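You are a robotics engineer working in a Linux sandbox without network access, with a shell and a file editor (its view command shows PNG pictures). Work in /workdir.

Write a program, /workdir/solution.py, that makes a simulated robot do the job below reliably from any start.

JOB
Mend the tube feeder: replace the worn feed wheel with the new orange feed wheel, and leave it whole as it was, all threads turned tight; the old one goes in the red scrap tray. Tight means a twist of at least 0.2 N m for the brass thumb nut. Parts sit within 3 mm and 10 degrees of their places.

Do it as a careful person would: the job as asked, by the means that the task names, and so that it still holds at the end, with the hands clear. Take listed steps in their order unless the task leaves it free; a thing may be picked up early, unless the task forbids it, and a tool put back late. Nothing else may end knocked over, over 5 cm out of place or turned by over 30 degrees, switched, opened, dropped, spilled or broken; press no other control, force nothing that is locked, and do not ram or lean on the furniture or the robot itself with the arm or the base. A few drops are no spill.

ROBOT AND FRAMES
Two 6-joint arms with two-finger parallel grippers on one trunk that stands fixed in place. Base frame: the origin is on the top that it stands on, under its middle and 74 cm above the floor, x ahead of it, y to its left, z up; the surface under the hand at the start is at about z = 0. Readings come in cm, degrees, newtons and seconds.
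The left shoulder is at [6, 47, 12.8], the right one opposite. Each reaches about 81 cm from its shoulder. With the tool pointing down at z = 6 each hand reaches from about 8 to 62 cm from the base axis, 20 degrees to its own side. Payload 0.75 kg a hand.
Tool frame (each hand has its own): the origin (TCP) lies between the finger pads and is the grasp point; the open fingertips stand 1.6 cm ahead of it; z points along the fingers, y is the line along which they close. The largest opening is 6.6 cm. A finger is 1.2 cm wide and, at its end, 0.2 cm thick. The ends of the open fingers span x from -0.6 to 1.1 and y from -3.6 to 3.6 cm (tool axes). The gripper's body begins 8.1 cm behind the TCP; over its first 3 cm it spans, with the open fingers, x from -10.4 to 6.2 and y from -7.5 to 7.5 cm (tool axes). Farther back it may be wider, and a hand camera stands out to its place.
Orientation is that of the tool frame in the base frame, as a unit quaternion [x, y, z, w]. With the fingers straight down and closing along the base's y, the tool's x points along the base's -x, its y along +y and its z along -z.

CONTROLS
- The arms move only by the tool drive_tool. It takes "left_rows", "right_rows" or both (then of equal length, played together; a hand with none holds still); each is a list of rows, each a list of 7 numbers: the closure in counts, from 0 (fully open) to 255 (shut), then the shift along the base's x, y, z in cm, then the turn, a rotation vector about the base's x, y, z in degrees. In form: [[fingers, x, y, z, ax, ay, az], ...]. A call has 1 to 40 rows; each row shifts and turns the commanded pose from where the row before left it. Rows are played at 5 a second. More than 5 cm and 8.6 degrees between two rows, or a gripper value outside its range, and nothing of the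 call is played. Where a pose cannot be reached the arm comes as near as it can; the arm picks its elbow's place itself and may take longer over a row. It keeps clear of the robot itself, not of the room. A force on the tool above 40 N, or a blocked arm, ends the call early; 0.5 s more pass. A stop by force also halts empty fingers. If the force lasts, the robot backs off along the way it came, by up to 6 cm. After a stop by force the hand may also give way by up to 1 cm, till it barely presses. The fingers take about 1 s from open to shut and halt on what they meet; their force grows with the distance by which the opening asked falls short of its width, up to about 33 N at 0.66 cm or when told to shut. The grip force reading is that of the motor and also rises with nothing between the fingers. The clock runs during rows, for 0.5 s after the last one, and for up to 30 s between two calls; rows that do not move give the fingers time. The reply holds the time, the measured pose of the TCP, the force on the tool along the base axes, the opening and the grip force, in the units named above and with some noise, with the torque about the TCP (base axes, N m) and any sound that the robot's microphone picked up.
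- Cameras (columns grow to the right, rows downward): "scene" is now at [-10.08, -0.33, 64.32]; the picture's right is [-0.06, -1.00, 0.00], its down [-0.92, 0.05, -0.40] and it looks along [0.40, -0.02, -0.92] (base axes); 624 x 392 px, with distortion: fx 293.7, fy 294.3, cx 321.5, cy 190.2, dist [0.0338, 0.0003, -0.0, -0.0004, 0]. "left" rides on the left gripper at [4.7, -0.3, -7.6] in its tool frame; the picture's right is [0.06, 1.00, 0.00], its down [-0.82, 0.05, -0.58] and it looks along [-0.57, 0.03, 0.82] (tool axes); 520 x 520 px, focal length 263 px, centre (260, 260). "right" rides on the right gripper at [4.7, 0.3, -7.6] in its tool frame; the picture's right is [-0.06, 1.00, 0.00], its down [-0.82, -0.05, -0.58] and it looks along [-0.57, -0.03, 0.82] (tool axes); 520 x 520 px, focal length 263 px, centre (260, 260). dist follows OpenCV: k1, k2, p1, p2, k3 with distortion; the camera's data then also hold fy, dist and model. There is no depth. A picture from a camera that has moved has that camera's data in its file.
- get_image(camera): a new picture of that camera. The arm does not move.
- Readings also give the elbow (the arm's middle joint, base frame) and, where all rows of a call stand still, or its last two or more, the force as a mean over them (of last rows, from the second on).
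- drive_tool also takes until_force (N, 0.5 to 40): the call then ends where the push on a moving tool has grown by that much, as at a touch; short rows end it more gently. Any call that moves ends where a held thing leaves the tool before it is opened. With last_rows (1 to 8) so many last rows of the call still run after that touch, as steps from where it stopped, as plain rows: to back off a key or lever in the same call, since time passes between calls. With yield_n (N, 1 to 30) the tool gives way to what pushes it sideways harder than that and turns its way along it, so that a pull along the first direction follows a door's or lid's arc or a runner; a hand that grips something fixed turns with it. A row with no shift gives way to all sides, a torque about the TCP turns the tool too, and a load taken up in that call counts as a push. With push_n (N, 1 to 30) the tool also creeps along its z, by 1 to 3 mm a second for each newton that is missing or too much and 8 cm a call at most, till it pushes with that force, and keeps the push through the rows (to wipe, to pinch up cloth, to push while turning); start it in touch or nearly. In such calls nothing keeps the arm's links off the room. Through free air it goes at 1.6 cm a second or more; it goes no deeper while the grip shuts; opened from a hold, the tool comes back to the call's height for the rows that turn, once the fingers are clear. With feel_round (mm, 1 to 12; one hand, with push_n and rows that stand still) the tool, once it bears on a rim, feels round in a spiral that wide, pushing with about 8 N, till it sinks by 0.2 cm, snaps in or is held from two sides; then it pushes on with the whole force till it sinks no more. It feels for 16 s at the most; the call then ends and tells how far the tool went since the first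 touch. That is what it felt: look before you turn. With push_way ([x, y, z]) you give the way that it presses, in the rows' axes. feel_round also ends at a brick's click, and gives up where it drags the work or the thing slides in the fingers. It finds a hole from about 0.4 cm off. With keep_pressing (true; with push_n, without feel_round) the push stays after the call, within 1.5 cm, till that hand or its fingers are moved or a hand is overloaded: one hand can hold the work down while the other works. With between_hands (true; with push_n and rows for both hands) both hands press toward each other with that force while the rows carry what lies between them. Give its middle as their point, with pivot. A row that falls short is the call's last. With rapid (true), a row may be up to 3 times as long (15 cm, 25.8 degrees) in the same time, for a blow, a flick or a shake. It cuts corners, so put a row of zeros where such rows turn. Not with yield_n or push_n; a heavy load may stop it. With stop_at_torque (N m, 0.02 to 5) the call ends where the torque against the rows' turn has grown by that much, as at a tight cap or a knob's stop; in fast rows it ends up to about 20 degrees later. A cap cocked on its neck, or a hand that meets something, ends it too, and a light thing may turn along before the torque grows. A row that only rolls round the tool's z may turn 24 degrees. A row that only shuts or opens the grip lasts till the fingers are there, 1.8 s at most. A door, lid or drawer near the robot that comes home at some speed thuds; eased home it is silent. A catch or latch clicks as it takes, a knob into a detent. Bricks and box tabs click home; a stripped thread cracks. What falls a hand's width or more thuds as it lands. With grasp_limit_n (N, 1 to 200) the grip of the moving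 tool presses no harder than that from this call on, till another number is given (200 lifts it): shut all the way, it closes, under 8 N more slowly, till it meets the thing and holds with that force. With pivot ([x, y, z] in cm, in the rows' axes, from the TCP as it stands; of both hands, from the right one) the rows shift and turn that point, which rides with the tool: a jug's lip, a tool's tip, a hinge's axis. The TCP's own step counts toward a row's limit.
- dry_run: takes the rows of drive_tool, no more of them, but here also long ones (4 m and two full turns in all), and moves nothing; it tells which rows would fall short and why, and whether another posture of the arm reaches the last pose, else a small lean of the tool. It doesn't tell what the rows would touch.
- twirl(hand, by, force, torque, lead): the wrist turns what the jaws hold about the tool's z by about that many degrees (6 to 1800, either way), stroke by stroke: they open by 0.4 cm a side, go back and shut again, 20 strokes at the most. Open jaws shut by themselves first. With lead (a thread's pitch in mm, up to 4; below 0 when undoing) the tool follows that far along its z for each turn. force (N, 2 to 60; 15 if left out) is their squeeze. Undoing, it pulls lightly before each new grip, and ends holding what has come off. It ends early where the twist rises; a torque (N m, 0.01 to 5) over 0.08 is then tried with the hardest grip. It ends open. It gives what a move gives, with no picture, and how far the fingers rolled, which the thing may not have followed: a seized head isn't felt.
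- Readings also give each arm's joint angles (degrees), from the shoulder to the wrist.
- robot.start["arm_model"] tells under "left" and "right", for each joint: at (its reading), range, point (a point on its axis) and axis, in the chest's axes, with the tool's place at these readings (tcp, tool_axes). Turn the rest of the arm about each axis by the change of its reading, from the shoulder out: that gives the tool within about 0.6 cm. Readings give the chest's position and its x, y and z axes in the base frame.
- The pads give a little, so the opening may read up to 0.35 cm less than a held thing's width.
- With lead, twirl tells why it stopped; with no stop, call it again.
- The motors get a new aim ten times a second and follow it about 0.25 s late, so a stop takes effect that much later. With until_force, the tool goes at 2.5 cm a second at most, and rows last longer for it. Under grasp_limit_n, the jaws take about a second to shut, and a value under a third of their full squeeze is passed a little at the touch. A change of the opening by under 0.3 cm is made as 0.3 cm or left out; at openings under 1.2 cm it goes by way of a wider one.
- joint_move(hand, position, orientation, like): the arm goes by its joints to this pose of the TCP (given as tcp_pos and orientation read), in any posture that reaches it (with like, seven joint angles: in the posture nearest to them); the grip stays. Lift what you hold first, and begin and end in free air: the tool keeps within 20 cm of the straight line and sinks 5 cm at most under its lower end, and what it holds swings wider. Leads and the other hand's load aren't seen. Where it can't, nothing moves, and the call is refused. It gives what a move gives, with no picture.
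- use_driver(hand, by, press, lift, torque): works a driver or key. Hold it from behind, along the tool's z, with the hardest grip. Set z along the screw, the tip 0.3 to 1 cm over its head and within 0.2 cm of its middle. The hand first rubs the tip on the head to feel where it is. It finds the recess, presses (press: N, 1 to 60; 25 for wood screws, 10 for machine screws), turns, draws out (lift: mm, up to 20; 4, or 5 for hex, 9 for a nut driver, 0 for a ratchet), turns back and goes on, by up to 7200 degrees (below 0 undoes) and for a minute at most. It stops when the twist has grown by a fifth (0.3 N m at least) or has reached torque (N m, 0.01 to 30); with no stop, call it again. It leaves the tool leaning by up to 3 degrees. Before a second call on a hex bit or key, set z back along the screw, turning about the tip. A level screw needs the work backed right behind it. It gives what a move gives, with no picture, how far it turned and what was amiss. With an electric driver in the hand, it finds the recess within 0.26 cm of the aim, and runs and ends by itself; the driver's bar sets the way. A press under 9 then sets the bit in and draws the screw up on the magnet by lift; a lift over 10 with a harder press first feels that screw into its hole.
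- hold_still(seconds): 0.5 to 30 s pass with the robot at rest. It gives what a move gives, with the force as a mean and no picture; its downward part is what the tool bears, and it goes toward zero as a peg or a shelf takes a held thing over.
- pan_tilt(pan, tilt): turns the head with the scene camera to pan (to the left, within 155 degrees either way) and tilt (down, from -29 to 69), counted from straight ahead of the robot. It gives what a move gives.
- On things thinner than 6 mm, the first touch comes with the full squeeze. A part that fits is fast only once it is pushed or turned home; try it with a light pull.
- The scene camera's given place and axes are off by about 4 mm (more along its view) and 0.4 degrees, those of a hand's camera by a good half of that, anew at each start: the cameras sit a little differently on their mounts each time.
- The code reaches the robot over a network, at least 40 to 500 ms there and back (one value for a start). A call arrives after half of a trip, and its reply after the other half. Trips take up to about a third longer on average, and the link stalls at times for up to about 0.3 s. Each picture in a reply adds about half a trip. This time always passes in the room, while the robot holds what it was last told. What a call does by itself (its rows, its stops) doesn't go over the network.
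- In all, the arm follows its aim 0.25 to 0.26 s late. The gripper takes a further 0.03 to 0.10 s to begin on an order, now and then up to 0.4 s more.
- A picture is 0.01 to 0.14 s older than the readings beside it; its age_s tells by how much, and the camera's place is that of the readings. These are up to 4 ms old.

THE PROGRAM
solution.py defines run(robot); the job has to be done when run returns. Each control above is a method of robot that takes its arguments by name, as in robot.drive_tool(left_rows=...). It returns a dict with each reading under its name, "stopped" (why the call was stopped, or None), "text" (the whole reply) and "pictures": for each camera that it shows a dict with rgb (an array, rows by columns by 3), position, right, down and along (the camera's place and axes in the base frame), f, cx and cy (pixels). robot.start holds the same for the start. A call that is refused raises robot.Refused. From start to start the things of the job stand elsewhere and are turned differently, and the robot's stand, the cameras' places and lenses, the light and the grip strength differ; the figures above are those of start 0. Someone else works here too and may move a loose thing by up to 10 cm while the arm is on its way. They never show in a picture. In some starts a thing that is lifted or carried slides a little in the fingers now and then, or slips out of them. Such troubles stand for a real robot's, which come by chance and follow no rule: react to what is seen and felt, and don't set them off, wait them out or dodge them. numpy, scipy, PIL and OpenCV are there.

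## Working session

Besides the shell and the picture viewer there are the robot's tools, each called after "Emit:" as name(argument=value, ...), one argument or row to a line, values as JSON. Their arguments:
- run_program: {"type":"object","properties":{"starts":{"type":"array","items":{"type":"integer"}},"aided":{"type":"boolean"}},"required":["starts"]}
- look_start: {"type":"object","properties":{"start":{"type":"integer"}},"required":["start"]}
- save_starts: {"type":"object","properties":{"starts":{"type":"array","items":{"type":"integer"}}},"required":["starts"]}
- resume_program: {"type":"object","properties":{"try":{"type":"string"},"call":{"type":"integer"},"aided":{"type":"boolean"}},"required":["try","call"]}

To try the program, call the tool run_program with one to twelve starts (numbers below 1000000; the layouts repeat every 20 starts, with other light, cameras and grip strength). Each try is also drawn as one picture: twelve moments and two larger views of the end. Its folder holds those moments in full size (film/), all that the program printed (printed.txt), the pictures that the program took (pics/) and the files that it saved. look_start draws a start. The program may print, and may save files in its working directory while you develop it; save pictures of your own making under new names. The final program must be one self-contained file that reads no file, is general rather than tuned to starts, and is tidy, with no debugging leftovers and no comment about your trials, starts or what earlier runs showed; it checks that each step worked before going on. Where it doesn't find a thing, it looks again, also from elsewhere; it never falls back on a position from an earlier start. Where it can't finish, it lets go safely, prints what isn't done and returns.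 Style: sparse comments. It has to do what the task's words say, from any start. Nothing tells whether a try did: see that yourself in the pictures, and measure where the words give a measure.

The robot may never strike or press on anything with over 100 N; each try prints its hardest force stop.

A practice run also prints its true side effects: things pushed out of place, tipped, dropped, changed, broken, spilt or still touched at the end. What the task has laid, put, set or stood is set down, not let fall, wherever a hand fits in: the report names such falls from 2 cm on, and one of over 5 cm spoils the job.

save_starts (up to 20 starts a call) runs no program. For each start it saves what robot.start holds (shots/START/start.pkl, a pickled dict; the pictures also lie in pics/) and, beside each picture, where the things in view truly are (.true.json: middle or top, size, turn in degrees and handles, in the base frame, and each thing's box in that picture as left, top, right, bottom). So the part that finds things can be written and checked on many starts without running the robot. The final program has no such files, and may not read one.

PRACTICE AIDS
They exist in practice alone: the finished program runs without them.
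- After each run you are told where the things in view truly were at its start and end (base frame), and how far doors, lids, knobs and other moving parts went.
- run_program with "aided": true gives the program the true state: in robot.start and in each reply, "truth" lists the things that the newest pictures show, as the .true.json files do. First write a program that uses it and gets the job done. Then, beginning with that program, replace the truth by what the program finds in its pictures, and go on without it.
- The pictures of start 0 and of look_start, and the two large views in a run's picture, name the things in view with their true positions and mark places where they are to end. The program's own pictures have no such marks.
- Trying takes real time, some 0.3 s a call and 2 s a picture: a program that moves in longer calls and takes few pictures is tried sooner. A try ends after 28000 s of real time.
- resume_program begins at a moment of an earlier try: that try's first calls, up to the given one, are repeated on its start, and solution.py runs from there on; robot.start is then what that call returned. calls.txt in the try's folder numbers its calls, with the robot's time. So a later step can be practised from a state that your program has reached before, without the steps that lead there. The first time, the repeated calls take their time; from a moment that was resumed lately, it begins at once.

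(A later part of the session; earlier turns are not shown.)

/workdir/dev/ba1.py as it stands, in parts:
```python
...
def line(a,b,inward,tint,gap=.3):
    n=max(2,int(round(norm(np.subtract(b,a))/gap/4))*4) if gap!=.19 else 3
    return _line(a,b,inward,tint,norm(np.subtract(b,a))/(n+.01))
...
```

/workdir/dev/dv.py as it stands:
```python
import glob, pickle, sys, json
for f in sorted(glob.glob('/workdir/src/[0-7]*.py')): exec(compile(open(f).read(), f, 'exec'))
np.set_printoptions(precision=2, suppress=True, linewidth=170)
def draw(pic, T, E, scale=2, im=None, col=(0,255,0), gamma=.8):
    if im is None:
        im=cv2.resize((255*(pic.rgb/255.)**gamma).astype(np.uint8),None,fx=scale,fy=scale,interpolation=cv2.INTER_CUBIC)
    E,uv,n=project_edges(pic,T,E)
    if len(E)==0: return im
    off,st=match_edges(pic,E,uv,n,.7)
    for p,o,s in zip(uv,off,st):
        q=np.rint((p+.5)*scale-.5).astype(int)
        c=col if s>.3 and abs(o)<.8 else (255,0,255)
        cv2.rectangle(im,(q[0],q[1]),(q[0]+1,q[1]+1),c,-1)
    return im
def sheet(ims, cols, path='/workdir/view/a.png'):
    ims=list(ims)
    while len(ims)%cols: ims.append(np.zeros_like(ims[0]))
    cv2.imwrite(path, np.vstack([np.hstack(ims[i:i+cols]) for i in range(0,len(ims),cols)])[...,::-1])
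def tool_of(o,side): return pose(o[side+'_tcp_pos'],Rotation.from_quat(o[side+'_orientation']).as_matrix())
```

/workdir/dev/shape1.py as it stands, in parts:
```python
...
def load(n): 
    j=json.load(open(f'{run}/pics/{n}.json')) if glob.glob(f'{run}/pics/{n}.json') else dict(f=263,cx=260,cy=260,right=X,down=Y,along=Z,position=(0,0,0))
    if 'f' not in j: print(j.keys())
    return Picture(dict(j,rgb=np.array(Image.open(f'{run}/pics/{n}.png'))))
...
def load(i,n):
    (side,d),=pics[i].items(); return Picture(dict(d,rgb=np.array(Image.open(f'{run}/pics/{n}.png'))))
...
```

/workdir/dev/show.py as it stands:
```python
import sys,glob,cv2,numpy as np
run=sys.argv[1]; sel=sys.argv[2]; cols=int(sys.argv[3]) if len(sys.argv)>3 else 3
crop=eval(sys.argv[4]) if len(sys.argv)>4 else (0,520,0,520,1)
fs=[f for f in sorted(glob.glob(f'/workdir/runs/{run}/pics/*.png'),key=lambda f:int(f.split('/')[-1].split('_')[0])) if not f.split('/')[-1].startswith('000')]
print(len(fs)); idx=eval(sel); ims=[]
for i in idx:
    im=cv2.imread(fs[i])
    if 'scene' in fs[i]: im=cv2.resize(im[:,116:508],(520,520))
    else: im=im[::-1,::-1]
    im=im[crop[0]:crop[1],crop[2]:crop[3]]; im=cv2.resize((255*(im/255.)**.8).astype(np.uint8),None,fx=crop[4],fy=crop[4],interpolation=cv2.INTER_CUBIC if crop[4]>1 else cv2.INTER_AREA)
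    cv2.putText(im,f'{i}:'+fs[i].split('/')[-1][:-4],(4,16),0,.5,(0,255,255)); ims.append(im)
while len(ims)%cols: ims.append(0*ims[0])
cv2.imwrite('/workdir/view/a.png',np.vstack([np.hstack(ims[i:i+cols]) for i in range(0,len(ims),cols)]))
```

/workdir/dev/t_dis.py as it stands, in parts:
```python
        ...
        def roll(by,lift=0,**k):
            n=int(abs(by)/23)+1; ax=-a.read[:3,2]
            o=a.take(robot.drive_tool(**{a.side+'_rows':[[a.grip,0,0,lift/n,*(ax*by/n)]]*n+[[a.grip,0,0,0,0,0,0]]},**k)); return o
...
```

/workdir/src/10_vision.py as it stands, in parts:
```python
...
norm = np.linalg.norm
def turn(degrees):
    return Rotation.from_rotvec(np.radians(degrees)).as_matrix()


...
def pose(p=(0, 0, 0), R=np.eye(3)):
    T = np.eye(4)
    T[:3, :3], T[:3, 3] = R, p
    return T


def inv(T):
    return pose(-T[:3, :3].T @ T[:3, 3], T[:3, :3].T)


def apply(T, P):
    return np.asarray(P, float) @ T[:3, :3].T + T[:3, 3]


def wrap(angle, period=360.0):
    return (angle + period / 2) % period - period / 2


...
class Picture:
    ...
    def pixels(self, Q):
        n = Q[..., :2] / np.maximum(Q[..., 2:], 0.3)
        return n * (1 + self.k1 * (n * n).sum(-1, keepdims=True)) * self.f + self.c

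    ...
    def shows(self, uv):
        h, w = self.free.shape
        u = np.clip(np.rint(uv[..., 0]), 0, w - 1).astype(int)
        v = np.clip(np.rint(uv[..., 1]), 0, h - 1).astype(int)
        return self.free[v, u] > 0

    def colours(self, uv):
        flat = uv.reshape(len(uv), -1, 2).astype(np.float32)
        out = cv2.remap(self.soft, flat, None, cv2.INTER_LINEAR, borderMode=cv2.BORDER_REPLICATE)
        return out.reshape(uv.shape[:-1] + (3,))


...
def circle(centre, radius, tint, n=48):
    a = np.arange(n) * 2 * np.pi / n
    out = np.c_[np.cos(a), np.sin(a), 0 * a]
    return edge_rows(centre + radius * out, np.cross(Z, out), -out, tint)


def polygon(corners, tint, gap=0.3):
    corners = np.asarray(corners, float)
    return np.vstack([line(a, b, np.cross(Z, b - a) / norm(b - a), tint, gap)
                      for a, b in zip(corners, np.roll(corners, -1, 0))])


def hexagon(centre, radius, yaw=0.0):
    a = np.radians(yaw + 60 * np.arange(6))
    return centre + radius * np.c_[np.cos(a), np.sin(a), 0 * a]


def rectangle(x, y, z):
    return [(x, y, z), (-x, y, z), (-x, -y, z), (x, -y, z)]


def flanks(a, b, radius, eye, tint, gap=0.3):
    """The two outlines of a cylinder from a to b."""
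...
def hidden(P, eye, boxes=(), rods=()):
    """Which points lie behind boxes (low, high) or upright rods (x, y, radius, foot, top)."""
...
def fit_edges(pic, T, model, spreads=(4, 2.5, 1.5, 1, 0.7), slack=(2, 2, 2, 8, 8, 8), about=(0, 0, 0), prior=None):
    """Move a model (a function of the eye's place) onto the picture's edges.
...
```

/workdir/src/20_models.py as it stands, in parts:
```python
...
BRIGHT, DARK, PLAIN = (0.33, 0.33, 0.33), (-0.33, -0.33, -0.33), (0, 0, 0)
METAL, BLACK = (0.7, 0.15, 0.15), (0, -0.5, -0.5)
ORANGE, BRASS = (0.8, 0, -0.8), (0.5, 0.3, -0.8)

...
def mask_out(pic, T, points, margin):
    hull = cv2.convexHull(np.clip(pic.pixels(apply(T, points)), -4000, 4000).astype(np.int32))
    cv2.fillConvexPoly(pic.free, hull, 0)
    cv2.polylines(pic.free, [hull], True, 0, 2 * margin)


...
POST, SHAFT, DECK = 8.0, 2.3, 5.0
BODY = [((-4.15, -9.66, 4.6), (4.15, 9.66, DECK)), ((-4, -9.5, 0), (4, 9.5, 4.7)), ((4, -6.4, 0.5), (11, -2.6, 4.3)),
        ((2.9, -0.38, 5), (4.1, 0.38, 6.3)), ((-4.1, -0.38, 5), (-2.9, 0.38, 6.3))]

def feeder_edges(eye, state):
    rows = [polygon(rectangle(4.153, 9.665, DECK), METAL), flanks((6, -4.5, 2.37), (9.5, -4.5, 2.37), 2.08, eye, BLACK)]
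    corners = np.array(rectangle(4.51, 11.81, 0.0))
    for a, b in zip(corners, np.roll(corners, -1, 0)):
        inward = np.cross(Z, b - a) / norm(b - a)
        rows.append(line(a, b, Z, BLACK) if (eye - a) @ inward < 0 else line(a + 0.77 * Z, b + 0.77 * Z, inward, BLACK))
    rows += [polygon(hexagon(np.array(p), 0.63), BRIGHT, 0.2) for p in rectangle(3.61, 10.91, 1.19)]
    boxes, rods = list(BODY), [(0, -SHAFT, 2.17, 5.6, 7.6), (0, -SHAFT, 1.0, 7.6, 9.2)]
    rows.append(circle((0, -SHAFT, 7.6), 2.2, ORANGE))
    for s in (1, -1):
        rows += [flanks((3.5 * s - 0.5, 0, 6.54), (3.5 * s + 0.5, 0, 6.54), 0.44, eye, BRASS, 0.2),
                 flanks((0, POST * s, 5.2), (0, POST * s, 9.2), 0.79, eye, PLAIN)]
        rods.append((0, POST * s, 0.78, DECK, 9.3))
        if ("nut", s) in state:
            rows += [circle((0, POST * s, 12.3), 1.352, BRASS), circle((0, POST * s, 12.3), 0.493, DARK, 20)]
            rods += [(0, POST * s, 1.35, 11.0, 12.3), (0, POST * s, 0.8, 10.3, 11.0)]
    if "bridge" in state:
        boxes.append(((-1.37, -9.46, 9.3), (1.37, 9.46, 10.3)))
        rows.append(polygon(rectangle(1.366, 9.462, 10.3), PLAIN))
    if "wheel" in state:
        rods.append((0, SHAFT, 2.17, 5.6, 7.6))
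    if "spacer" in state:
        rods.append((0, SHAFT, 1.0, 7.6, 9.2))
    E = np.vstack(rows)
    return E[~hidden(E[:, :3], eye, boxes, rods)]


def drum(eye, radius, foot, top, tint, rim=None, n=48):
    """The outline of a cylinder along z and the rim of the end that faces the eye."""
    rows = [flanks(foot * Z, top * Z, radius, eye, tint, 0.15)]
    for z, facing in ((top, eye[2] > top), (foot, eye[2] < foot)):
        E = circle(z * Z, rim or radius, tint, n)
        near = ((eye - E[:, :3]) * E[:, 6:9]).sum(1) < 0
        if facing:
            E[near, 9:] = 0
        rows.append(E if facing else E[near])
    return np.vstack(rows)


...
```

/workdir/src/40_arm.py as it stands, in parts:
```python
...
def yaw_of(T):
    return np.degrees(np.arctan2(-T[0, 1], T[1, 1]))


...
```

View /workdir/view/a.png

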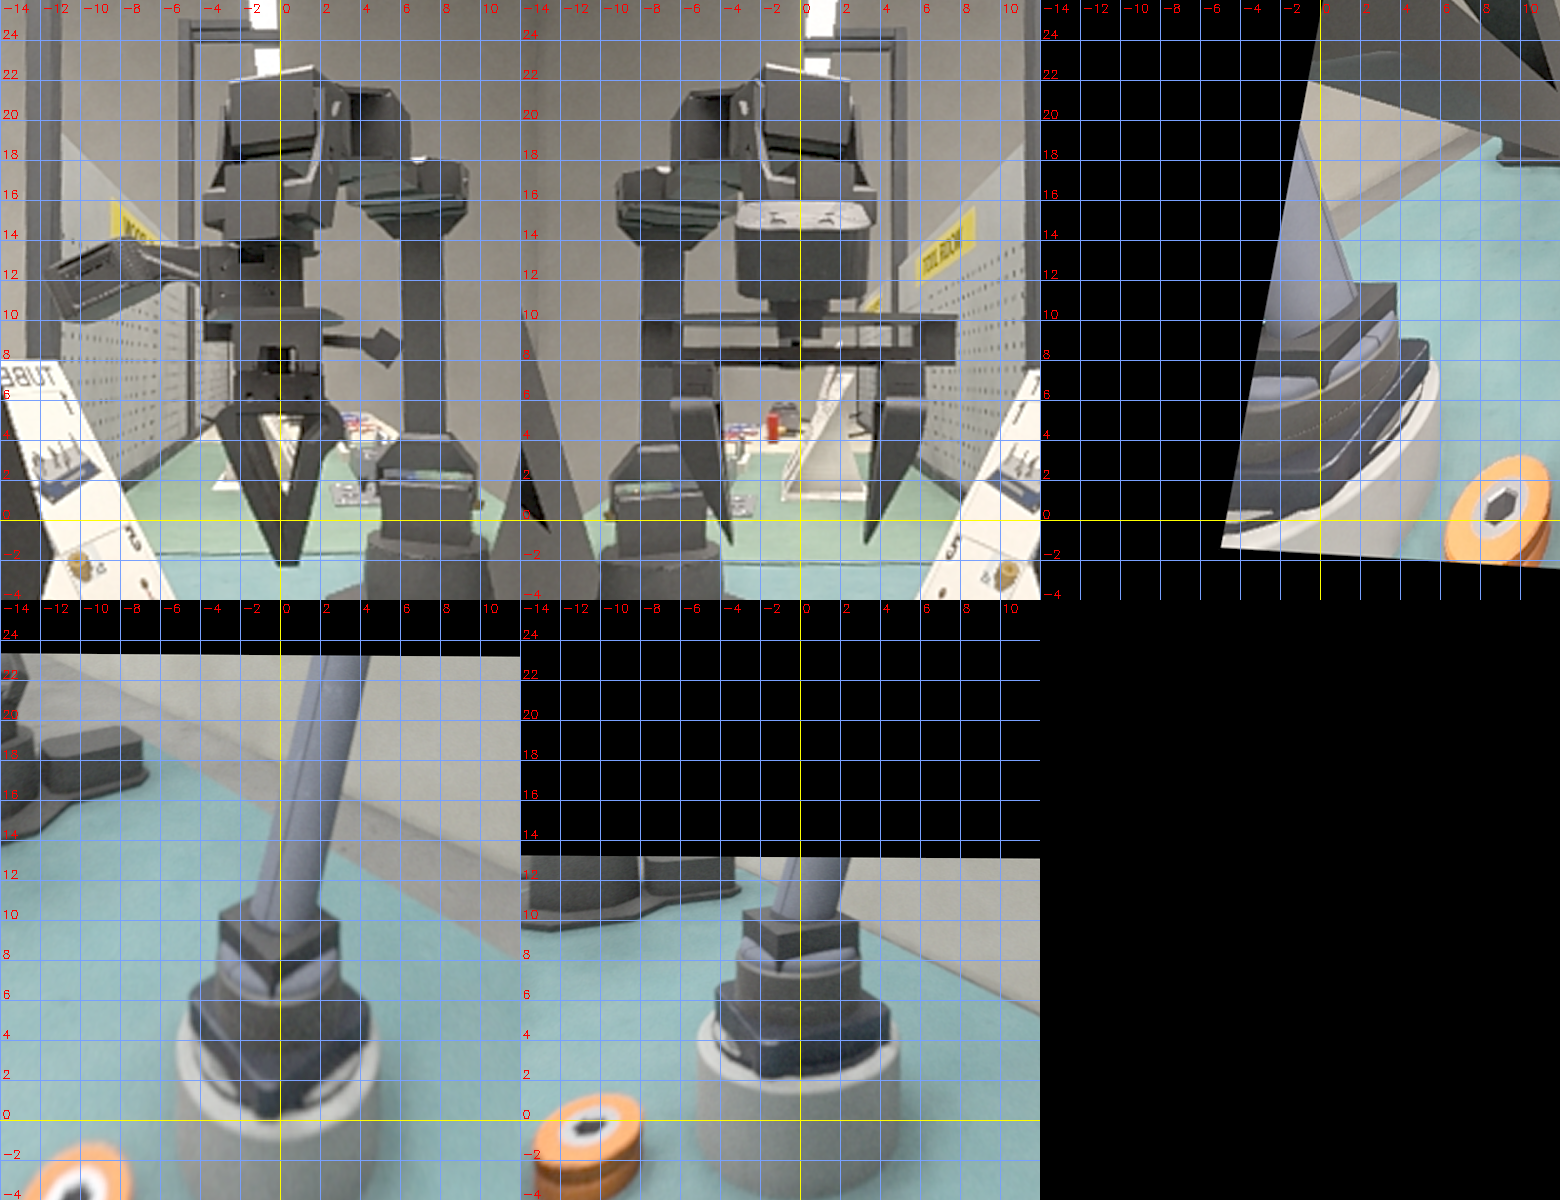

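```bash
cd /workdir/dev && cat > col1.py <<'E'
from dv import *
def feats(pic,cam):
    gx,gy=np.meshgrid(np.arange(-5,45,1.),np.arange(-35,35,1.)); uv=pic.pixels(apply(inv(cam),np.dstack([gx,gy,0*gx]).reshape(-1,3))); c=pic.colours(uv[pic.shows(uv)][:,None])[:,0]
    t=np.median(c,0); L=np.log((pic.soft+8)/(t+8)); return t,np.dstack([L[...,0]-L[...,1],L[...,1]-L[...,2],L[...,1]]),c
for s in range(20):
    st=pickle.load(open(f'/workdir/shots/{s}/start.pkl','rb')); pic=Picture(st['pictures']['scene']); cam=pic.given
    T=json.load(open(f'/workdir/shots/{s}/pics/000_scene.true.json'))['things']
    t,f,c=feats(pic,cam)
    def box(th,k=.0): l,tp,r,b=th['box']; dw,dh=int((r-l)*k),int((b-tp)*k); return f[max(tp+dh,0):b-dh,max(l+dw,0):r-dw].reshape(-1,3)
    def top(a,w,n=.25): return a[np.argsort(-(a@w))[:max(3,int(len(a)*n))]].mean(0)
    w=[x for x in T if x['name']=='orange feed wheel' and x['centre'][2]<2][0]; nuts=[x for x in T if 'nut' in x['name']]; tr=[x for x in T if x['name']=='red scrap tray']; br=[x for x in T if 'bridge' in x['name']][0]; lf=[x for x in T if x['name']=='leaflet'][0]
    L=np.log((c+8)/(t+8)); 
    print(s,t.astype(int),'mad',np.median(np.abs(np.c_[L[:,0]-L[:,1],L[:,1]-L[:,2],L[:,1]]),0),'wh',top(box(w),[1,1,0]),'nut',*[top(box(n),[1,2,0]) for n in nuts],'tray',np.median(box(tr[0],.2),0) if tr else None,'br',top(box(br),[0,0,1],.15),'lf',top(box(lf),[0,0,1],.2))
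E
python3 col1.py | sed 's/  */ /g'
```

```text
0 [105 128 127] mad [0.04 0.01 0.07] wh [ 0.64 0.35 -0.05] nut [ 0.49 1. -0.2 ] [ 0.31 0.24 -0.04] tray [ 0.95 0.05 -0.36] br [ 0.23 -0.01 0.56] lf [0.25 0.06 0.41]
1 [104 143 148] mad [0.02 0.01 0.06] wh [ 0.75 0.43 -0.18] nut [ 0.37 0.8 -0.07] [ 0.45 0.88 -0.04] tray [ 1.14 0.07 -0.65] br [0.29 0.09 0.51] lf [0.3 0.06 0.4 ]
2 [ 96 128 131] mad [0.03 0. 0.07] wh [ 0.85 0.57 -0.24] nut [0.46 0.93 0.18] [0.35 0.71 0.25] tray [ 1.1 0.06 -0.46] br [0.27 0.02 0.65] lf [0.29 0.06 0.43]
3 [ 93 127 135] mad [0.02 0.01 0.07] wh [ 0.87 0.61 -0.5 ] nut [ 0.5 1.01 -0.06] [ 0.5 0.95 -0.02] tray [ 1.03 0.05 -0.42] br [0.25 0.01 0.57] lf [0.28 0.07 0.41]
4 [ 99 135 137] mad [0.03 0.01 0.09] wh [ 0.73 0.42 -0.09] nut [ 0.5 0.98 -0.18] [0.39 0.78 0.12] tray [ 1.03 0.05 -0.47] br [0.27 0.02 0.59] lf [0.28 0.06 0.41]
5 [101 142 147] mad [0.02 0.01 0.05] wh [ 0.82 0.51 -0.28] nut [ 0.47 1.01 -0.08] [0.42 0.9 0.03] tray [ 1.19 0.08 -0.67] br [0.27 0.02 0.48] lf [0.3 0.06 0.38]
6 [112 135 145] mad [0.06 0.01 0.08] wh [ 0.75 0.52 -0.28] nut [0.45 0.91 0.01] [0.29 0.49 0.23] tray None br [0.23 0.03 0.53] lf [0.25 0.06 0.38]
7 [ 87 120 121] mad [0.02 0. 0.06] wh [ 0.9 0.69 -0.45] nut [ 0.5 0.94 -0.18] [ 0.45 0.92 -0.17] tray [ 1.03 0.06 -0.5 ] br [0.26 0.01 0.66] lf [0.29 0.06 0.39]
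8 [ 94 122 124] mad [0.03 0.01 0.07] wh [ 0.87 0.62 -0.29] nut [ 0.52 1. -0.03] [ 0.52 1.05 -0.08] tray [ 1.01 0.05 -0.41] br [ 0.26 -0. 0.6 ] lf [0.29 0.06 0.47]
9 [ 94 123 124] mad [0.02 0.01 0.06] wh [ 0.84 0.58 -0.36] nut [ 0.5 0.98 -0.03] [0.5 1. 0.05] tray [ 1. 0.05 -0.41] br [0.26 0. 0.57] lf [0.29 0.06 0.47]
10 [107 137 134] mad [0.02 0. 0.06] wh [ 0.87 0.68 -0.49] nut [ 0.4 0.85 -0.16] [ 0.49 1.05 -0.18] tray [ 1.02 0.05 -0.47] br [ 0.25 -0.01 0.51] lf [0.28 0.05 0.41]
11 [101 139 145] mad [0.04 0. 0.06] wh [ 0.83 0.56 -0.33] nut [0.46 0.9 0.03] [0.35 0.59 0.15] tray [ 1.03 0.05 -0.34] br [0.28 0.05 0.56] lf [0.29 0.06 0.43]
12 [105 133 125] mad [0.06 0.01 0.11] wh [ 0.81 0.61 -0.31] nut [ 0.49 0.92 -0.21] [ 0.5 0.88 -0.44] tray [ 1.04 0.06 -0.49] br [ 0.21 -0.02 0.56] lf [0.24 0.04 0.4 ]
13 [ 86 110 106] mad [0.03 0.01 0.08] wh [ 0.86 0.61 -0.44] nut [ 0.5 0.97 -0.06] [0.43 0.9 0.21] tray [ 1.1 0.06 -0.49] br [ 0.24 -0.02 0.7 ] lf [0.27 0.05 0.44]
14 [101 120 117] mad [0.02 0.01 0.06] wh [ 0.77 0.46 -0.2 ] nut [ 0.46 0.79 -0.25] [ 0.48 0.89 -0.16] tray [ 1.09 0.06 -0.57] br [0.26 0.01 0.59] lf [0.29 0.06 0.42]
15 [109 144 144] mad [0.03 0. 0.07] wh [ 0.89 0.65 -0.51] nut [ 0.5 0.97 -0.3 ] [ 0.45 0.85 -0.14] tray [ 1.06 0.06 -0.48] br [0.26 0.01 0.52] lf [0.28 0.05 0.43]
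16 [107 147 157] mad [0.04 0.01 0.07] wh [ 0.77 0.55 -0.36] nut [0.41 0.83 0.06] [0.43 0.85 0.06] tray [ 0.97 0.04 -0.41] br [0.29 0.06 0.53] lf [0.28 0.06 0.42]
17 [ 95 125 125] mad [0.02 0.01 0.06] wh [ 0.76 0.46 -0.24] nut [ 0.41 0.87 -0.1 ] [ 0.47 0.86 -0.17] tray [ 1.06 0.06 -0.44] br [0.25 0. 0.54] lf [0.28 0.06 0.47]
18 [123 151 139] mad [0.04 0.01 0.09] wh [ 0.68 0.47 -0.28] nut [ 0.45 1.04 -0.24] [ 0.45 1. -0.22] tray [ 1.1 0.07 -0.52] br [ 0.21 -0.01 0.46] lf [0.2 0.03 0.49]
19 [ 96 126 126] mad [0.03 0.01 0.06] wh [ 0.77 0.45 -0.19] nut [0.44 0.93 0.01] [ 0.44 0.87 -0.03] tray [ 1.23 0.07 -0.7 ] br [ 0.25 -0.01 0.59] lf [0.29 0.06 0.38]
```

```bash
cd /workdir && python3 dev/show.py 007_start9 "[11,12,13,36,37,38,46,47,48,58,59,60]" 4 "(0,520,0,520,.75)"
```

```text
69
```

View /workdir/view/a.png

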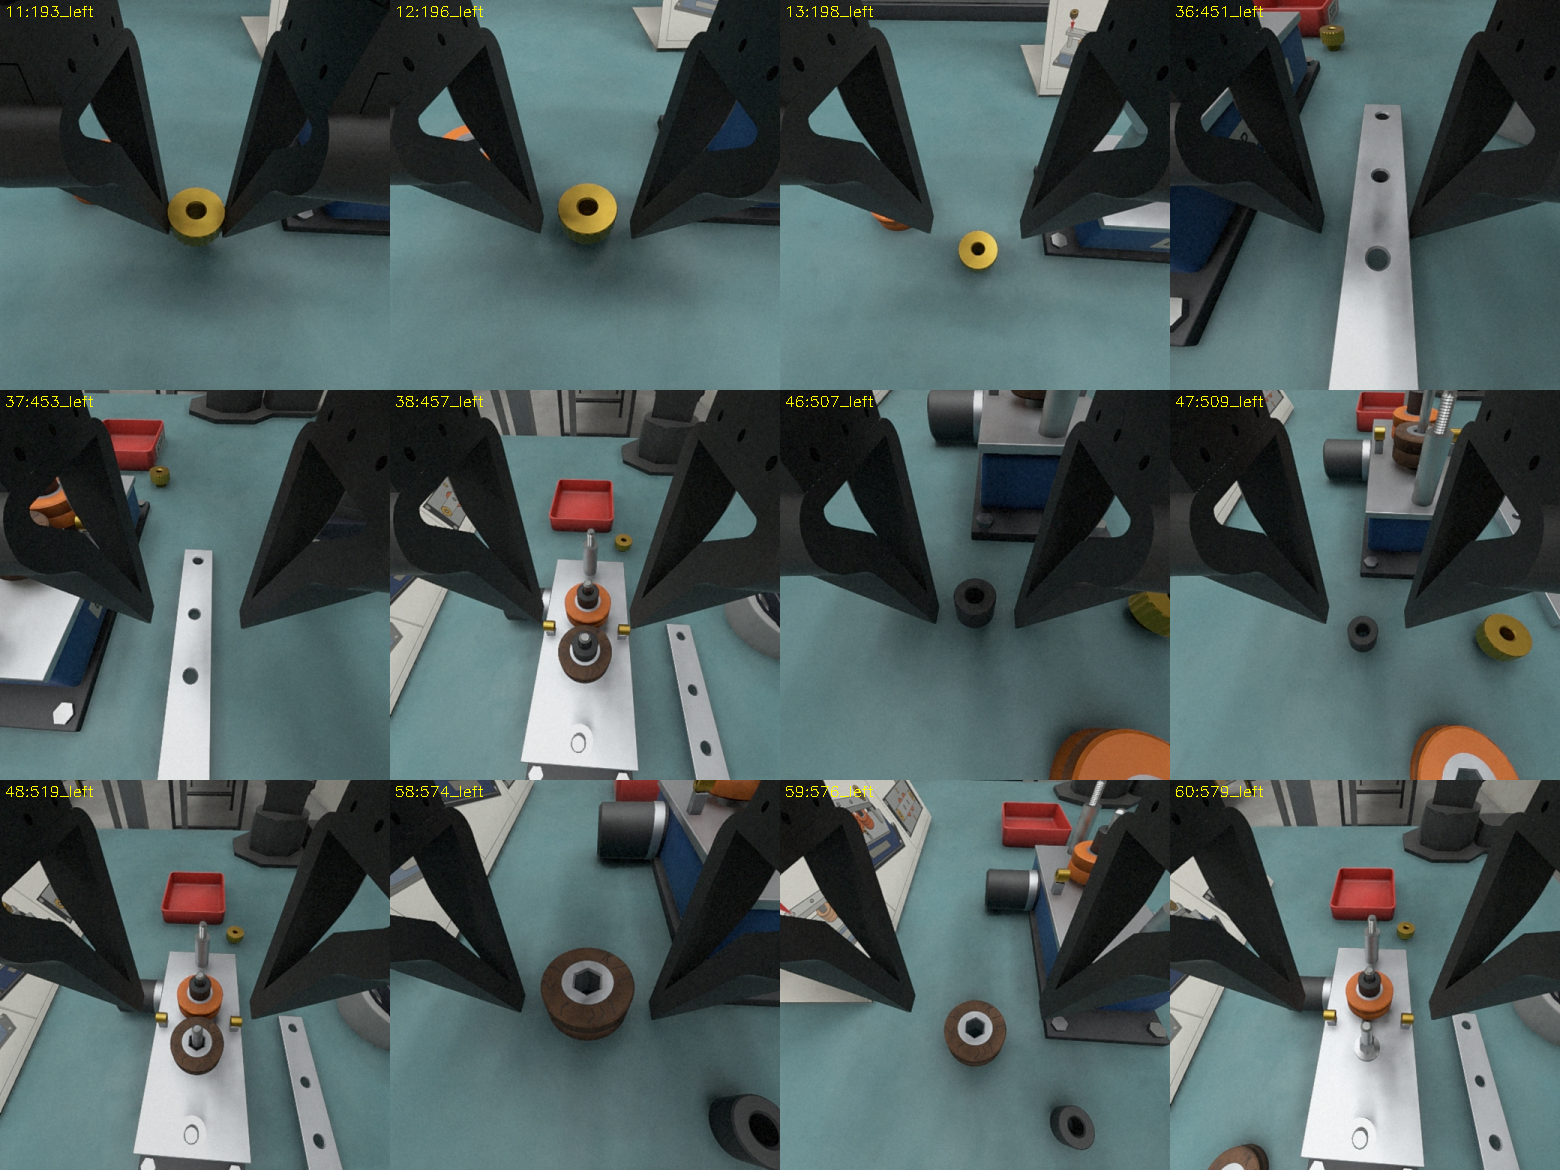

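```bash
cd /workdir && python3 - <<'E'
import re
s=open('src/20_models.py').read()
a=s.index("def feeder_edges"); b=s.index("def drum(")
new='''def feeder_edges(eye, good, parts):
    """good: the y of the wheel that stays; parts: the loose parts that are on the feeder."""
    rows = [polygon(rectangle(4.153, 9.665, DECK), METAL), flanks((6, -4.5, 2.37), (9.5, -4.5, 2.37), 2.08, eye, BLACK),
            circle((0, good, 7.6), 2.2, ORANGE), flanks((0, good, 7.7), (0, good, 9.1), 1.0, eye, DARK, 0.15)]
    corners = np.array(rectangle(4.51, 11.81, 0.0))
    for a, b in zip(corners, np.roll(corners, -1, 0)):
        inward = np.cross(Z, b - a) / norm(b - a)
        rows.append(line(a, b, Z, BLACK) if (eye - a) @ inward < 0 else line(a + 0.77 * Z, b + 0.77 * Z, inward, BLACK))
    rows += [polygon(hexagon(np.array(p), 0.63), BRIGHT, 0.2) for p in rectangle(3.61, 10.91, 1.19)]
    boxes, rods = list(BODY), [(0, good, 2.17, 5.6, 7.6), (0, good, 1.0, 7.6, 9.2)]
    for s in (1, -1):
        rows += [flanks((3.5 * s - 0.5, 0, 6.54), (3.5 * s + 0.5, 0, 6.54), 0.44, eye, BRASS, 0.2),
                 flanks((0, POST * s, 5.2), (0, POST * s, 9.2), 0.79, eye, PLAIN)]
        rods.append((0, POST * s, 0.78, DECK, 9.3))
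    for part in parts:
        x, y, z = part.home
        if part.shape is BRIDGE:
            boxes.append(((-1.37, -9.46, 9.3), (1.37, 9.46, 10.3)))
            if not part.handled:
                rows.append(polygon(rectangle(1.366, 9.462, 10.3), PLAIN))
        elif part.shape is NUT:
            rows += [circle((x, y, z + 1), 1.352, BRASS), circle((x, y, z + 1), 0.493, DARK, 20)]
            rods += [(x, y, 1.35, z - 0.3, z + 1), (x, y, 0.8, z - 1, z - 0.3)]
        else:
            rods.append((x, y, part.shape.radius - 0.03, z - part.shape.half[2], z + part.shape.half[2]))
    E = np.vstack(rows)
    return E[~hidden(E[:, :3], eye, boxes, rods)]


'''
s=s[:a]+new+s[b:]
s=s.replace("ORANGE, BRASS = (0.8, 0, -0.8), (0.5, 0.3, -0.8)","ORANGE, BRASS, RED = (0.8, 0, -0.8), (0.5, 0.3, -0.8), (0.6, -0.4, -0.4)")
s+='''

def tray_edges(eye):
    corners = np.array(rectangle(5.5, 6.5, 1.5))
    sides = [(a, b, np.cross(Z, b - a) / norm(b - a)) for a, b in zip(corners, np.roll(corners, -1, 0))]
    return np.vstack([line(0.9 * a + 0.1 * b, 0.1 * a + 0.9 * b, inward, RED) for a, b, inward in sides])


# The leaflet's frame: origin in the middle of its lower edge, y along that edge; it leans toward +x.
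SHEET = np.array([(0, 21, 0), (0, -21, 0), (13.4, -21, 26.5), (13.4, 21, 26.5)])


def leaflet_edges(eye):
    middle = SHEET.mean(0)
    return np.vstack([line(a, b, (middle - (a + b) / 2) / 15, BRIGHT, 0.6) for a, b in zip(SHEET, np.roll(SHEET, -1, 0))])


def ramp(value, low, high):
    return np.clip((value - low) / (high - low), 0, 1)


# How well a pixel suits a thing, from its log colour against the table's: redder, yellower, lighter.
COLOURS = {
    "table": lambda r, y, l: ramp(abs(r), 0.2, 0.12) * ramp(abs(y), 0.14, 0.07),
    "other": lambda r, y, l: np.maximum(ramp(abs(r), 0.1, 0.18), ramp(abs(y), 0.07, 0.14)),
    "orange": lambda r, y, l: ramp(r, 0.3, 0.5) * ramp(y, 0.14, 0.28) * ramp(y - r, 0.3, 0.1) * ramp(r + l, -0.1, 0.1),
    "brown": lambda r, y, l: ramp(r, 0.2, 0.35) * ramp(y, 0.03, 0.12) * ramp(y - r, 0.1, -0.05) * ramp(r + l, 0.35, 0.1),
    "brass": lambda r, y, l: ramp(r, 0.1, 0.2) * ramp(y - 0.6 * r + 0.5 * np.maximum(l - 0.2, 0), 0.05, 0.25),
    "red": lambda r, y, l: ramp(r, 0.4, 0.65) * ramp(y - 0.2 * r, 0.1, 0),
    "black": lambda r, y, l: ramp(l, -0.25, -0.55) * ramp(r, 0.05, 0.13) * ramp(r, 0.55, 0.4) * ramp(abs(y), 0.25, 0.15),
    "pale": lambda r, y, l: ramp(r, 0.08, 0.17) * ramp(r, 0.55, 0.4) * ramp(abs(y), 0.25, 0.15) * ramp(l, -0.5, -0.2),
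}


def outline(half, radius, z, gap):
    """Points round a rectangle with rounded corners, about gap apart."""
    points = []
    for k, corner in enumerate(rectangle(*half[:2], z)):
        a = np.radians(90 * k + np.linspace(0, 90, int(radius / gap * 1.6) + 2))
        points.append(corner + radius * np.c_[np.cos(a), np.sin(a), 0 * a])
    points = np.vstack(points)
    return np.vstack([np.linspace(a, b, int(np.ceil(norm(b - a) / gap - 1e-6)), endpoint=False)
                      for a, b in zip(points, np.roll(points, -1, 0))])


class Shape:
    """An upright prism with rounded corners. hold: how far over its middle the TCP takes it; pin: the top of its pin."""

    def __init__(self, edges, colour, half, radius, face, period=0, hold=0.0, pin=0.0):
        self.edges, self.colour, self.half, self.radius = edges, colour, np.array(half, float), radius
        self.period, self.hold, self.pin = period, hold, pin
        self.width = 2 * (half[0] + radius)
        gap = 0.6 + 0.12 * half[1]
        self.face = outline(np.maximum(self.half - face, 0), max(radius - face, 0), half[2], gap)
        self.ring = outline(half, radius + 0.5 + 0.5 * half[2], 0, 1.3 * gap)
        self.hull = np.vstack([outline(half, radius, z, 1.2) for z in (-half[2], half[2])])


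NUT = Shape(nut_edges, "brass", (0, 0, 1), 1.4, 0.45, hold=1.25, pin=11.2)
BRIDGE = Shape(bridge_edges, "pale", (1.4, 9.5, 0.5), 0, 0.5, period=180, hold=1.25, pin=11.2)
SPACER = Shape(spacer_edges, "black", (0, 0, 0.8), 1.0, 0.35, hold=1.1, pin=10.4)
WORN = Shape(worn_edges, "brown", (0, 0, 1), 2.2, 0.5, hold=1.0, pin=10.4)
WHEEL = Shape(wheel_edges, "orange", (0, 0, 1), 2.2, 0.5, period=60, hold=1.0, pin=10.4)
TRAY = Shape(tray_edges, "red", (4.5, 5.5, 1.5), 1.0, 0.7, period=180)
FEEDER = Shape(None, "other", (4.15, 9.66, 2.5), 0, 0.6, period=180)
FEEDER.ring = outline((4.5, 11.8), 1.5, -1, 2.0)
'''
open('src/20_models.py','w').write(s)
E
cat > src/25_find.py <<'E'


# ---------------------------------------------------------------- finding things on the table

def grid(xs, ys, step, z):
    x, y = np.meshgrid(np.arange(*xs, step), np.arange(*ys, step))
    return np.c_[x.ravel(), y.ravel(), np.full(x.size, z)]


def level(T, z=None):
    """The nearest upright pose."""
    return pose((*T[:2, 3], T[2, 3] if z is None else z), turn(yaw_of(T) * Z))


def tilt_of(T):
    return np.degrees(np.arccos(min(abs(T[2, 2]), 1.0)))


class View:
    """A picture with the camera's best known pose, and its colours against the table's."""

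    BENCH = (-8, 52), (-44, 44)

    def __init__(self, pic, cam):
        self.pic, self.cam = pic, cam
        logs = np.log(pic.soft + 8)
        tones = np.dstack([logs[..., 0] - logs[..., 1], logs[..., 1] - logs[..., 2], logs[..., 1]])
        samples, seen = self.sample(tones, grid(*self.BENCH, 1.0, 0))
        samples = samples[seen]
        teal = samples[samples[:, 0] < np.percentile(samples[:, 0], 20) + 0.08] if len(samples) else tones[0]
        self.tones = np.moveaxis(tones - np.median(teal, 0), 2, 0)

    def sample(self, image, P):
        Q = apply(inv(self.cam), P)
        uv = self.pic.pixels(Q)
        u, v = (np.clip(np.rint(uv[..., i]), 0, image.shape[1 - i] - 1).astype(int) for i in (0, 1))
        return image[v, u], (self.pic.free[v, u] > 0) & (Q[..., 2] > 2)

    def mean(self, colour, P, unseen=0.0):
        """How well each row of points suits a colour; rows that hardly show get unseen."""
        values, seen = self.sample(COLOURS[colour](*self.tones), P)
        return np.where(seen.mean(-1) > 0.35, (values * seen).sum(-1) / np.maximum(seen.sum(-1), 1), unseen)

    def hide(self, points, margin=1):
        if (apply(inv(self.cam), points)[:, 2] > 0).any():
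            mask_out(self.pic, inv(self.cam), points, margin)

    def scan(self, shape, places, keep=3):
        """The likeliest poses of an upright thing among these places, as (score, pose)."""
        inner = shape.face if shape.half[1] == 0 else shape.face[::4] * (0.5, 0.1, 1)
        places = places[self.mean(shape.colour, places[:, None] + inner) > 0.3]
        yaws = np.arange(0, 180, 5.0) if shape.half[1] else [0.0]
        scores = np.zeros((len(places), len(yaws)))
        for k, yaw in enumerate(yaws):
            face, ring = (places[:, None] + points @ turn(yaw * Z).T for points in (shape.face, shape.ring))
            scores[:, k] = self.mean(shape.colour, face) * self.mean("table", ring, 0.5)
        found = []
        while len(found) < keep and scores.size and scores.max() > 0.2:
            i, k = np.unravel_index(scores.argmax(), scores.shape)
            near = norm(places - places[i], axis=1) < shape.width * 0.7
            peak = near & (scores[:, k] > scores[i, k] - 0.04)
            found.append((scores[i, k], pose(places[peak].mean(0), turn(yaws[k] * Z))))
            scores[near] = 0
        return found

    def fit(self, edges, T, slack, spreads=(4, 2.5, 1.5, 1, 0.7), about=(0, 0, 0)):
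        T, share, count = fit_edges(self.pic, inv(self.cam) @ T, edges, spreads, slack, about)
        return self.cam @ T, share, count

    def leaflet(self):
        up = SHEET[3] - SHEET[0]
        inside = np.array([(0, y, 0) + s * up for y in (-20, -10, 0, 10, 20) for s in (0.03, 0.3, 0.6)])
        outside = np.array([(-1.5, y, 0) for y in np.linspace(-20, 20, 9)] + [(1, y, 2) for y in (-22.5, -22.5, 22.5, 22.5)])
        places, best = grid((10, 75), (-45, 45), 1.0, 0), (0, None)
        for yaw in range(-45, 46, 3):
            a, b = (places[:, None] + points @ turn(yaw * Z).T for points in (inside, outside))
            scores = self.mean("pale", a) * self.mean("table", b)
            if scores.max() > best[0]:
                best = scores.max(), pose(places[scores.argmax()], turn(yaw * Z))
        if best[0] < 0.45:
            return None
        return level(self.fit(leaflet_edges, best[1], (1.5, 1.5, 0.2, 0.5, 0.5, 3))[0], 0)
E
cat > dev/scene1.py <<'E'
from dv import *
import time
class P:
    def __init__(s,shape,home): s.shape,s.home,s.handled=shape,home,False
ims=[]
for s in range(20):
    st=pickle.load(open(f'/workdir/shots/{s}/start.pkl','rb')); pic=Picture(st['pictures']['scene']); v=View(pic,pic.given); t0=time.time()
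    T=json.load(open(f'/workdir/shots/{s}/pics/000_scene.true.json'))['things']
    w=[x for x in T if x['name']=='orange feed wheel' and x['centre'][2]<2][0]; br=[x for x in T if 'bridge' in x['name']][0]; lf=[x for x in T if x['name']=='leaflet'][0]
    c=v.scan(FEEDER,grid((5,45),(-25,25),.7,2.5)); res=[]
    for sc,S in c:
        for flip in (0,180):
            for good in (-SHAFT,SHAFT):
                parts=[P(NUT,(0,8,11.3)),P(NUT,(0,-8,11.3)),P(BRIDGE,(0,0,9.8)),P(WORN,(0,-good,6.6)),P(SPACER,(0,-good,8.4))]
                m=lambda e,good=good,parts=parts:feeder_edges(e,good,parts)
                F,sh,n=v.fit(m,level(S,0)@pose(R=turn(flip*Z)),(1.5,1.5,.6,.5,.5,5),about=(0,0,6)); res.append((n,sh,good,F,m))
    res.sort(key=lambda r:-r[0]); n,sh,good,F,m=res[0]
    v.cam=level(F,0)@inv(F)@v.cam; err=level(F,0)[:3,3]-np.array(br['centre'])*[1,1,0]; dz=F[2,3]; F=level(F,0)
    im=draw(pic,inv(v.cam)@F,m(apply(inv(F),v.cam[:3,3])),1)
    v.hide(apply(F,FEEDER.hull+2.5*Z)); v.hide(apply(F,BRIDGE.hull*(1,1,4)+10*Z))
    L=v.leaflet(); a=np.radians(lf['yaw']+90); e=apply(inv(L),lf['centre']); im=draw(pic,inv(v.cam)@L,leaflet_edges(0),1,im); v.hide(apply(L,SHEET))
    W=v.scan(WHEEL,grid(*View.BENCH,.3,1)); R=v.scan(TRAY,grid(*View.BENCH,.7,1.5))
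    print(s,[round(x[0],2) for x in c],'F',[int(r[0]) for r in res[:4]],round(sh,2),good,err[:2],round(dz,2),round(yaw_of(F),1),'L',e[:2],round(yaw_of(L)-lf['yaw']-90,1),'W',[round(x[0],2) for x in W],(W[0][1][:3,3]-w['centre']-err)[:2],'T',[round(x[0],2) for x in R],(R[0][1][:3,3]-F[:3,3])[:2],round(wrap(yaw_of(R[0][1]),180)),
      'false',[[round(x[0],2) for x in v.scan(k,grid(*View.BENCH,.3 if k is not BRIDGE else .6,k.half[2]),1)] for k in (NUT,SPACER,WORN,BRIDGE)],round(time.time()-t0,1))
    ims.append(im)
sheet(ims[:9],3)
E
cd dev && python3 scene1.py | sed 's/np.float[0-9]*(\([^)]*\))/\1/g'
```

```text
0 [0.81, 0.6, 0.59] F [516, 512, 482, 478] 0.83 -2.3 [-0.02  0.22] -0.09 -0.2 L [ 9.18 -0.12] -0.0 W [0.95, 0.21] [0.12 0.03] T [0.92, 0.38, 0.31] [  2.02 -27.52] 0 false [[], [0.91], [0.2], [0.38]] 2.5
1 [0.75, 0.55, 0.5] F [572, 564, 554, 547] 0.89 -2.3 [-0.54 -0.04] 0.09 0.2 L [ 8.96 -0.03] 0.2 W [0.98, 0.25] [ 0.24 -0.21] T [0.73, 0.36, 0.32] [  1.89 -25.21] -85 false [[], [0.94], [0.27], [0.7]] 2.0
2 [0.89, 0.59, 0.59] F [551, 546, 529, 524] 0.85 -2.3 [ 0.51 -0.36] -0.37 0.2 L [8.84 0.07] 0.2 W [1.0, 0.25] [-0.01  0.01] T [0.97, 0.39, 0.31] [  2.29 -27.54] 0 false [[], [0.87], [0.29], [0.47]] 2.2
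3 [0.79, 0.63, 0.63] F [554, 549, 518, 513] 0.89 -2.3 [-0.83 -0.03] -0.02 -0.1 L [10.31 -0.24] -0.6 W [0.8, 0.26] [ 0.03 -0.12] T [0.92, 0.36, 0.34] [  2.73 -27.27] -5 false [[0.24], [0.86], [0.39], [0.7]] 2.1
4 [0.74, 0.6, 0.59] F [569, 565, 536, 532] 0.9 -2.3 [ 0.05 -0.2 ] -1.05 -0.1 L [9.34 0.24] 0.5 W [0.95, 0.23] [ 0.2  -0.05] T [0.92, 0.33, 0.27] [  2.55 -27.1 ] 0 false [[], [0.83], [0.23], [0.76]] 2.1
5 [0.74, 0.57, 0.56] F [558, 550, 539, 530] 0.88 -2.3 [-0.08 -0.08] 0.08 0.2 L [9.42 0.  ] -0.1 W [1.0] [ 0.18 -0.02] T [0.77, 0.39, 0.31] [  1.88 -25.27] -80 false [[], [0.96], [0.28], [0.29]] 2.0
6 [0.9, 0.6, 0.59] F [570, 565, 534, 528] 0.84 -2.3 [ 0.41 -0.43] -0.56 -0.0 L [8.97 0.49] -0.5 W [1.0, 0.26, 0.23] [0.04 0.08] T [1.0, 0.32, 0.23] [  2.39 -26.97] 0 false [[], [0.6], [0.28], [0.41]] 2.4
7 [0.74, 0.58, 0.55] F [569, 563, 548, 542] 0.9 -2.3 [0.16 0.07] -0.17 -0.1 L [9.2  0.03] 0.1 W [0.93, 0.25, 0.22] [0.19 0.08] T [0.97, 0.37, 0.33] [  2.34 -27.17] 0 false [[0.25], [0.94], [0.37], [0.29]] 1.9
8 [0.86, 0.6, 0.58] F [603, 600, 566, 564] 0.9 -2.3 [-0.79 -0.37] -0.0 -0.1 L [10.09  0.44] -0.3 W [1.0, 0.26] [0.24 0.02] T [0.98, 0.32, 0.26] [  2.09 -26.93] 0 false [[0.23], [0.82], [0.29], [0.29]] 2.3
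9 [0.79, 0.61, 0.57] F [571, 566, 536, 531] 0.91 -2.3 [-0.49 -0.24] -0.26 0.1 L [9.82 0.12] 0.3 W [0.82, 0.26, 0.21] [-0.26  0.14] T [0.94, 0.32, 0.24] [  2.39 -27.06] 0 false [[], [0.93], [0.3], [0.28]] 2.1
10 [0.74, 0.6, 0.56] F [568, 562, 537, 531] 0.9 -2.3 [ 0.37 -0.05] -0.42 0.0 L [8.96 0.2 ] -0.2 W [0.89, 0.24] [0.13 0.05] T [0.92, 0.33, 0.28] [  2.13 -27.15] 0 false [[0.27], [0.97], [0.36], [0.44]] 2.0
11 [0.9, 0.64, 0.6] F [561, 555, 526, 520] 0.85 -2.3 [ 0.55 -0.23] -0.1 0.1 L [8.77 0.26] -0.4 W [0.94, 0.27, 0.24] [0.1  0.03] T [0.98, 0.31, 0.26] [  2.25 -27.07] 0 false [[], [0.95], [0.3], [0.44]] 2.0
12 [0.76, 0.58, 0.54] F [566, 564, 531, 529] 0.9 -2.3 [-0.24 -0.09] -0.45 -0.1 L [9.53 0.12] 0.4 W [1.0, 0.24] [0.14 0.14] T [0.83, 0.34, 0.25] [  2.49 -27.11] 0 false [[0.24], [0.88], [0.31], [0.33]] 2.1
13 [0.83, 0.6, 0.57] F [590, 589, 555, 554] 0.88 -2.3 [-0.57 -0.03] -0.13 -0.0 L [9.97 0.08] -0.3 W [0.87, 0.25, 0.23] [ 0.17 -0.02] T [0.97, 0.36, 0.34] [  2.57 -27.27] 0 false [[0.21], [0.89], [0.34], [0.34]] 2.1
14 [0.74, 0.63, 0.57] F [568, 564, 546, 542] 0.9 -2.3 [-0.42  0.17] -0.48 0.1 L [ 9.61 -0.29] -0.7 W [1.0] [0.02 0.03] T [0.84, 0.36, 0.32] [  2.22 -27.27] 0 false [[], [0.92], [0.28], [0.32]] 1.9
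15 [0.74, 0.62, 0.6] F [581, 570, 548, 537] 0.92 -2.3 [0.17 0.92] 0.34 0.2 L [ 9.03 -1.06] 0.3 W [0.86, 0.25] [0.03 0.28] T [0.99, 0.37, 0.33] [  2.43 -27.52] 0 false [[], [0.86], [0.34], [0.32]] 2.0
16 [0.86, 0.57, 0.57] F [561, 558, 527, 523] 0.89 -2.3 [-0.53  0.15] -0.41 0.2 L [ 9.84 -0.28] -0.2 W [0.75, 0.24] [-0.37 -0.15] T [0.99, 0.37, 0.31] [  2.43 -27.35] 0 false [[], [0.95], [0.35], [0.31]] 2.0
17 [0.75, 0.57, 0.54] F [574, 570, 547, 543] 0.88 -2.3 [ 0.37 -0.11] 0.21 -0.2 L [8.91 0.2 ] 0.2 W [0.95] [0.13 0.16] T [0.76, 0.36, 0.23] [  2.73 -27.19] 5 false [[], [0.85], [0.29], [0.26]] 2.0
18 [0.75, 0.58, 0.57] F [555, 550, 538, 533] 0.86 -2.3 [0.16 0.66] -0.63 0.7 L [21.44  2.28] 59.8 W [0.99] [ 0.24 -0.21] T [0.93, 0.36, 0.24] [  2.94 -27.36] 0 false [[], [1.0], [0.27], [0.44]] 2.0
19 [0.77, 0.61, 0.56] F [552, 547, 530, 524] 0.89 -2.3 [ 0.48 -0.88] -1.02 0.0 L [8.82 0.82] 0.0 W [0.99, 0.22, 0.21] [ 0.32 -0.02] T [0.79, 0.39, 0.32] [  2.35 -27.39] 5 false [[], [0.88], [0.25], [0.29]] 2.0
```

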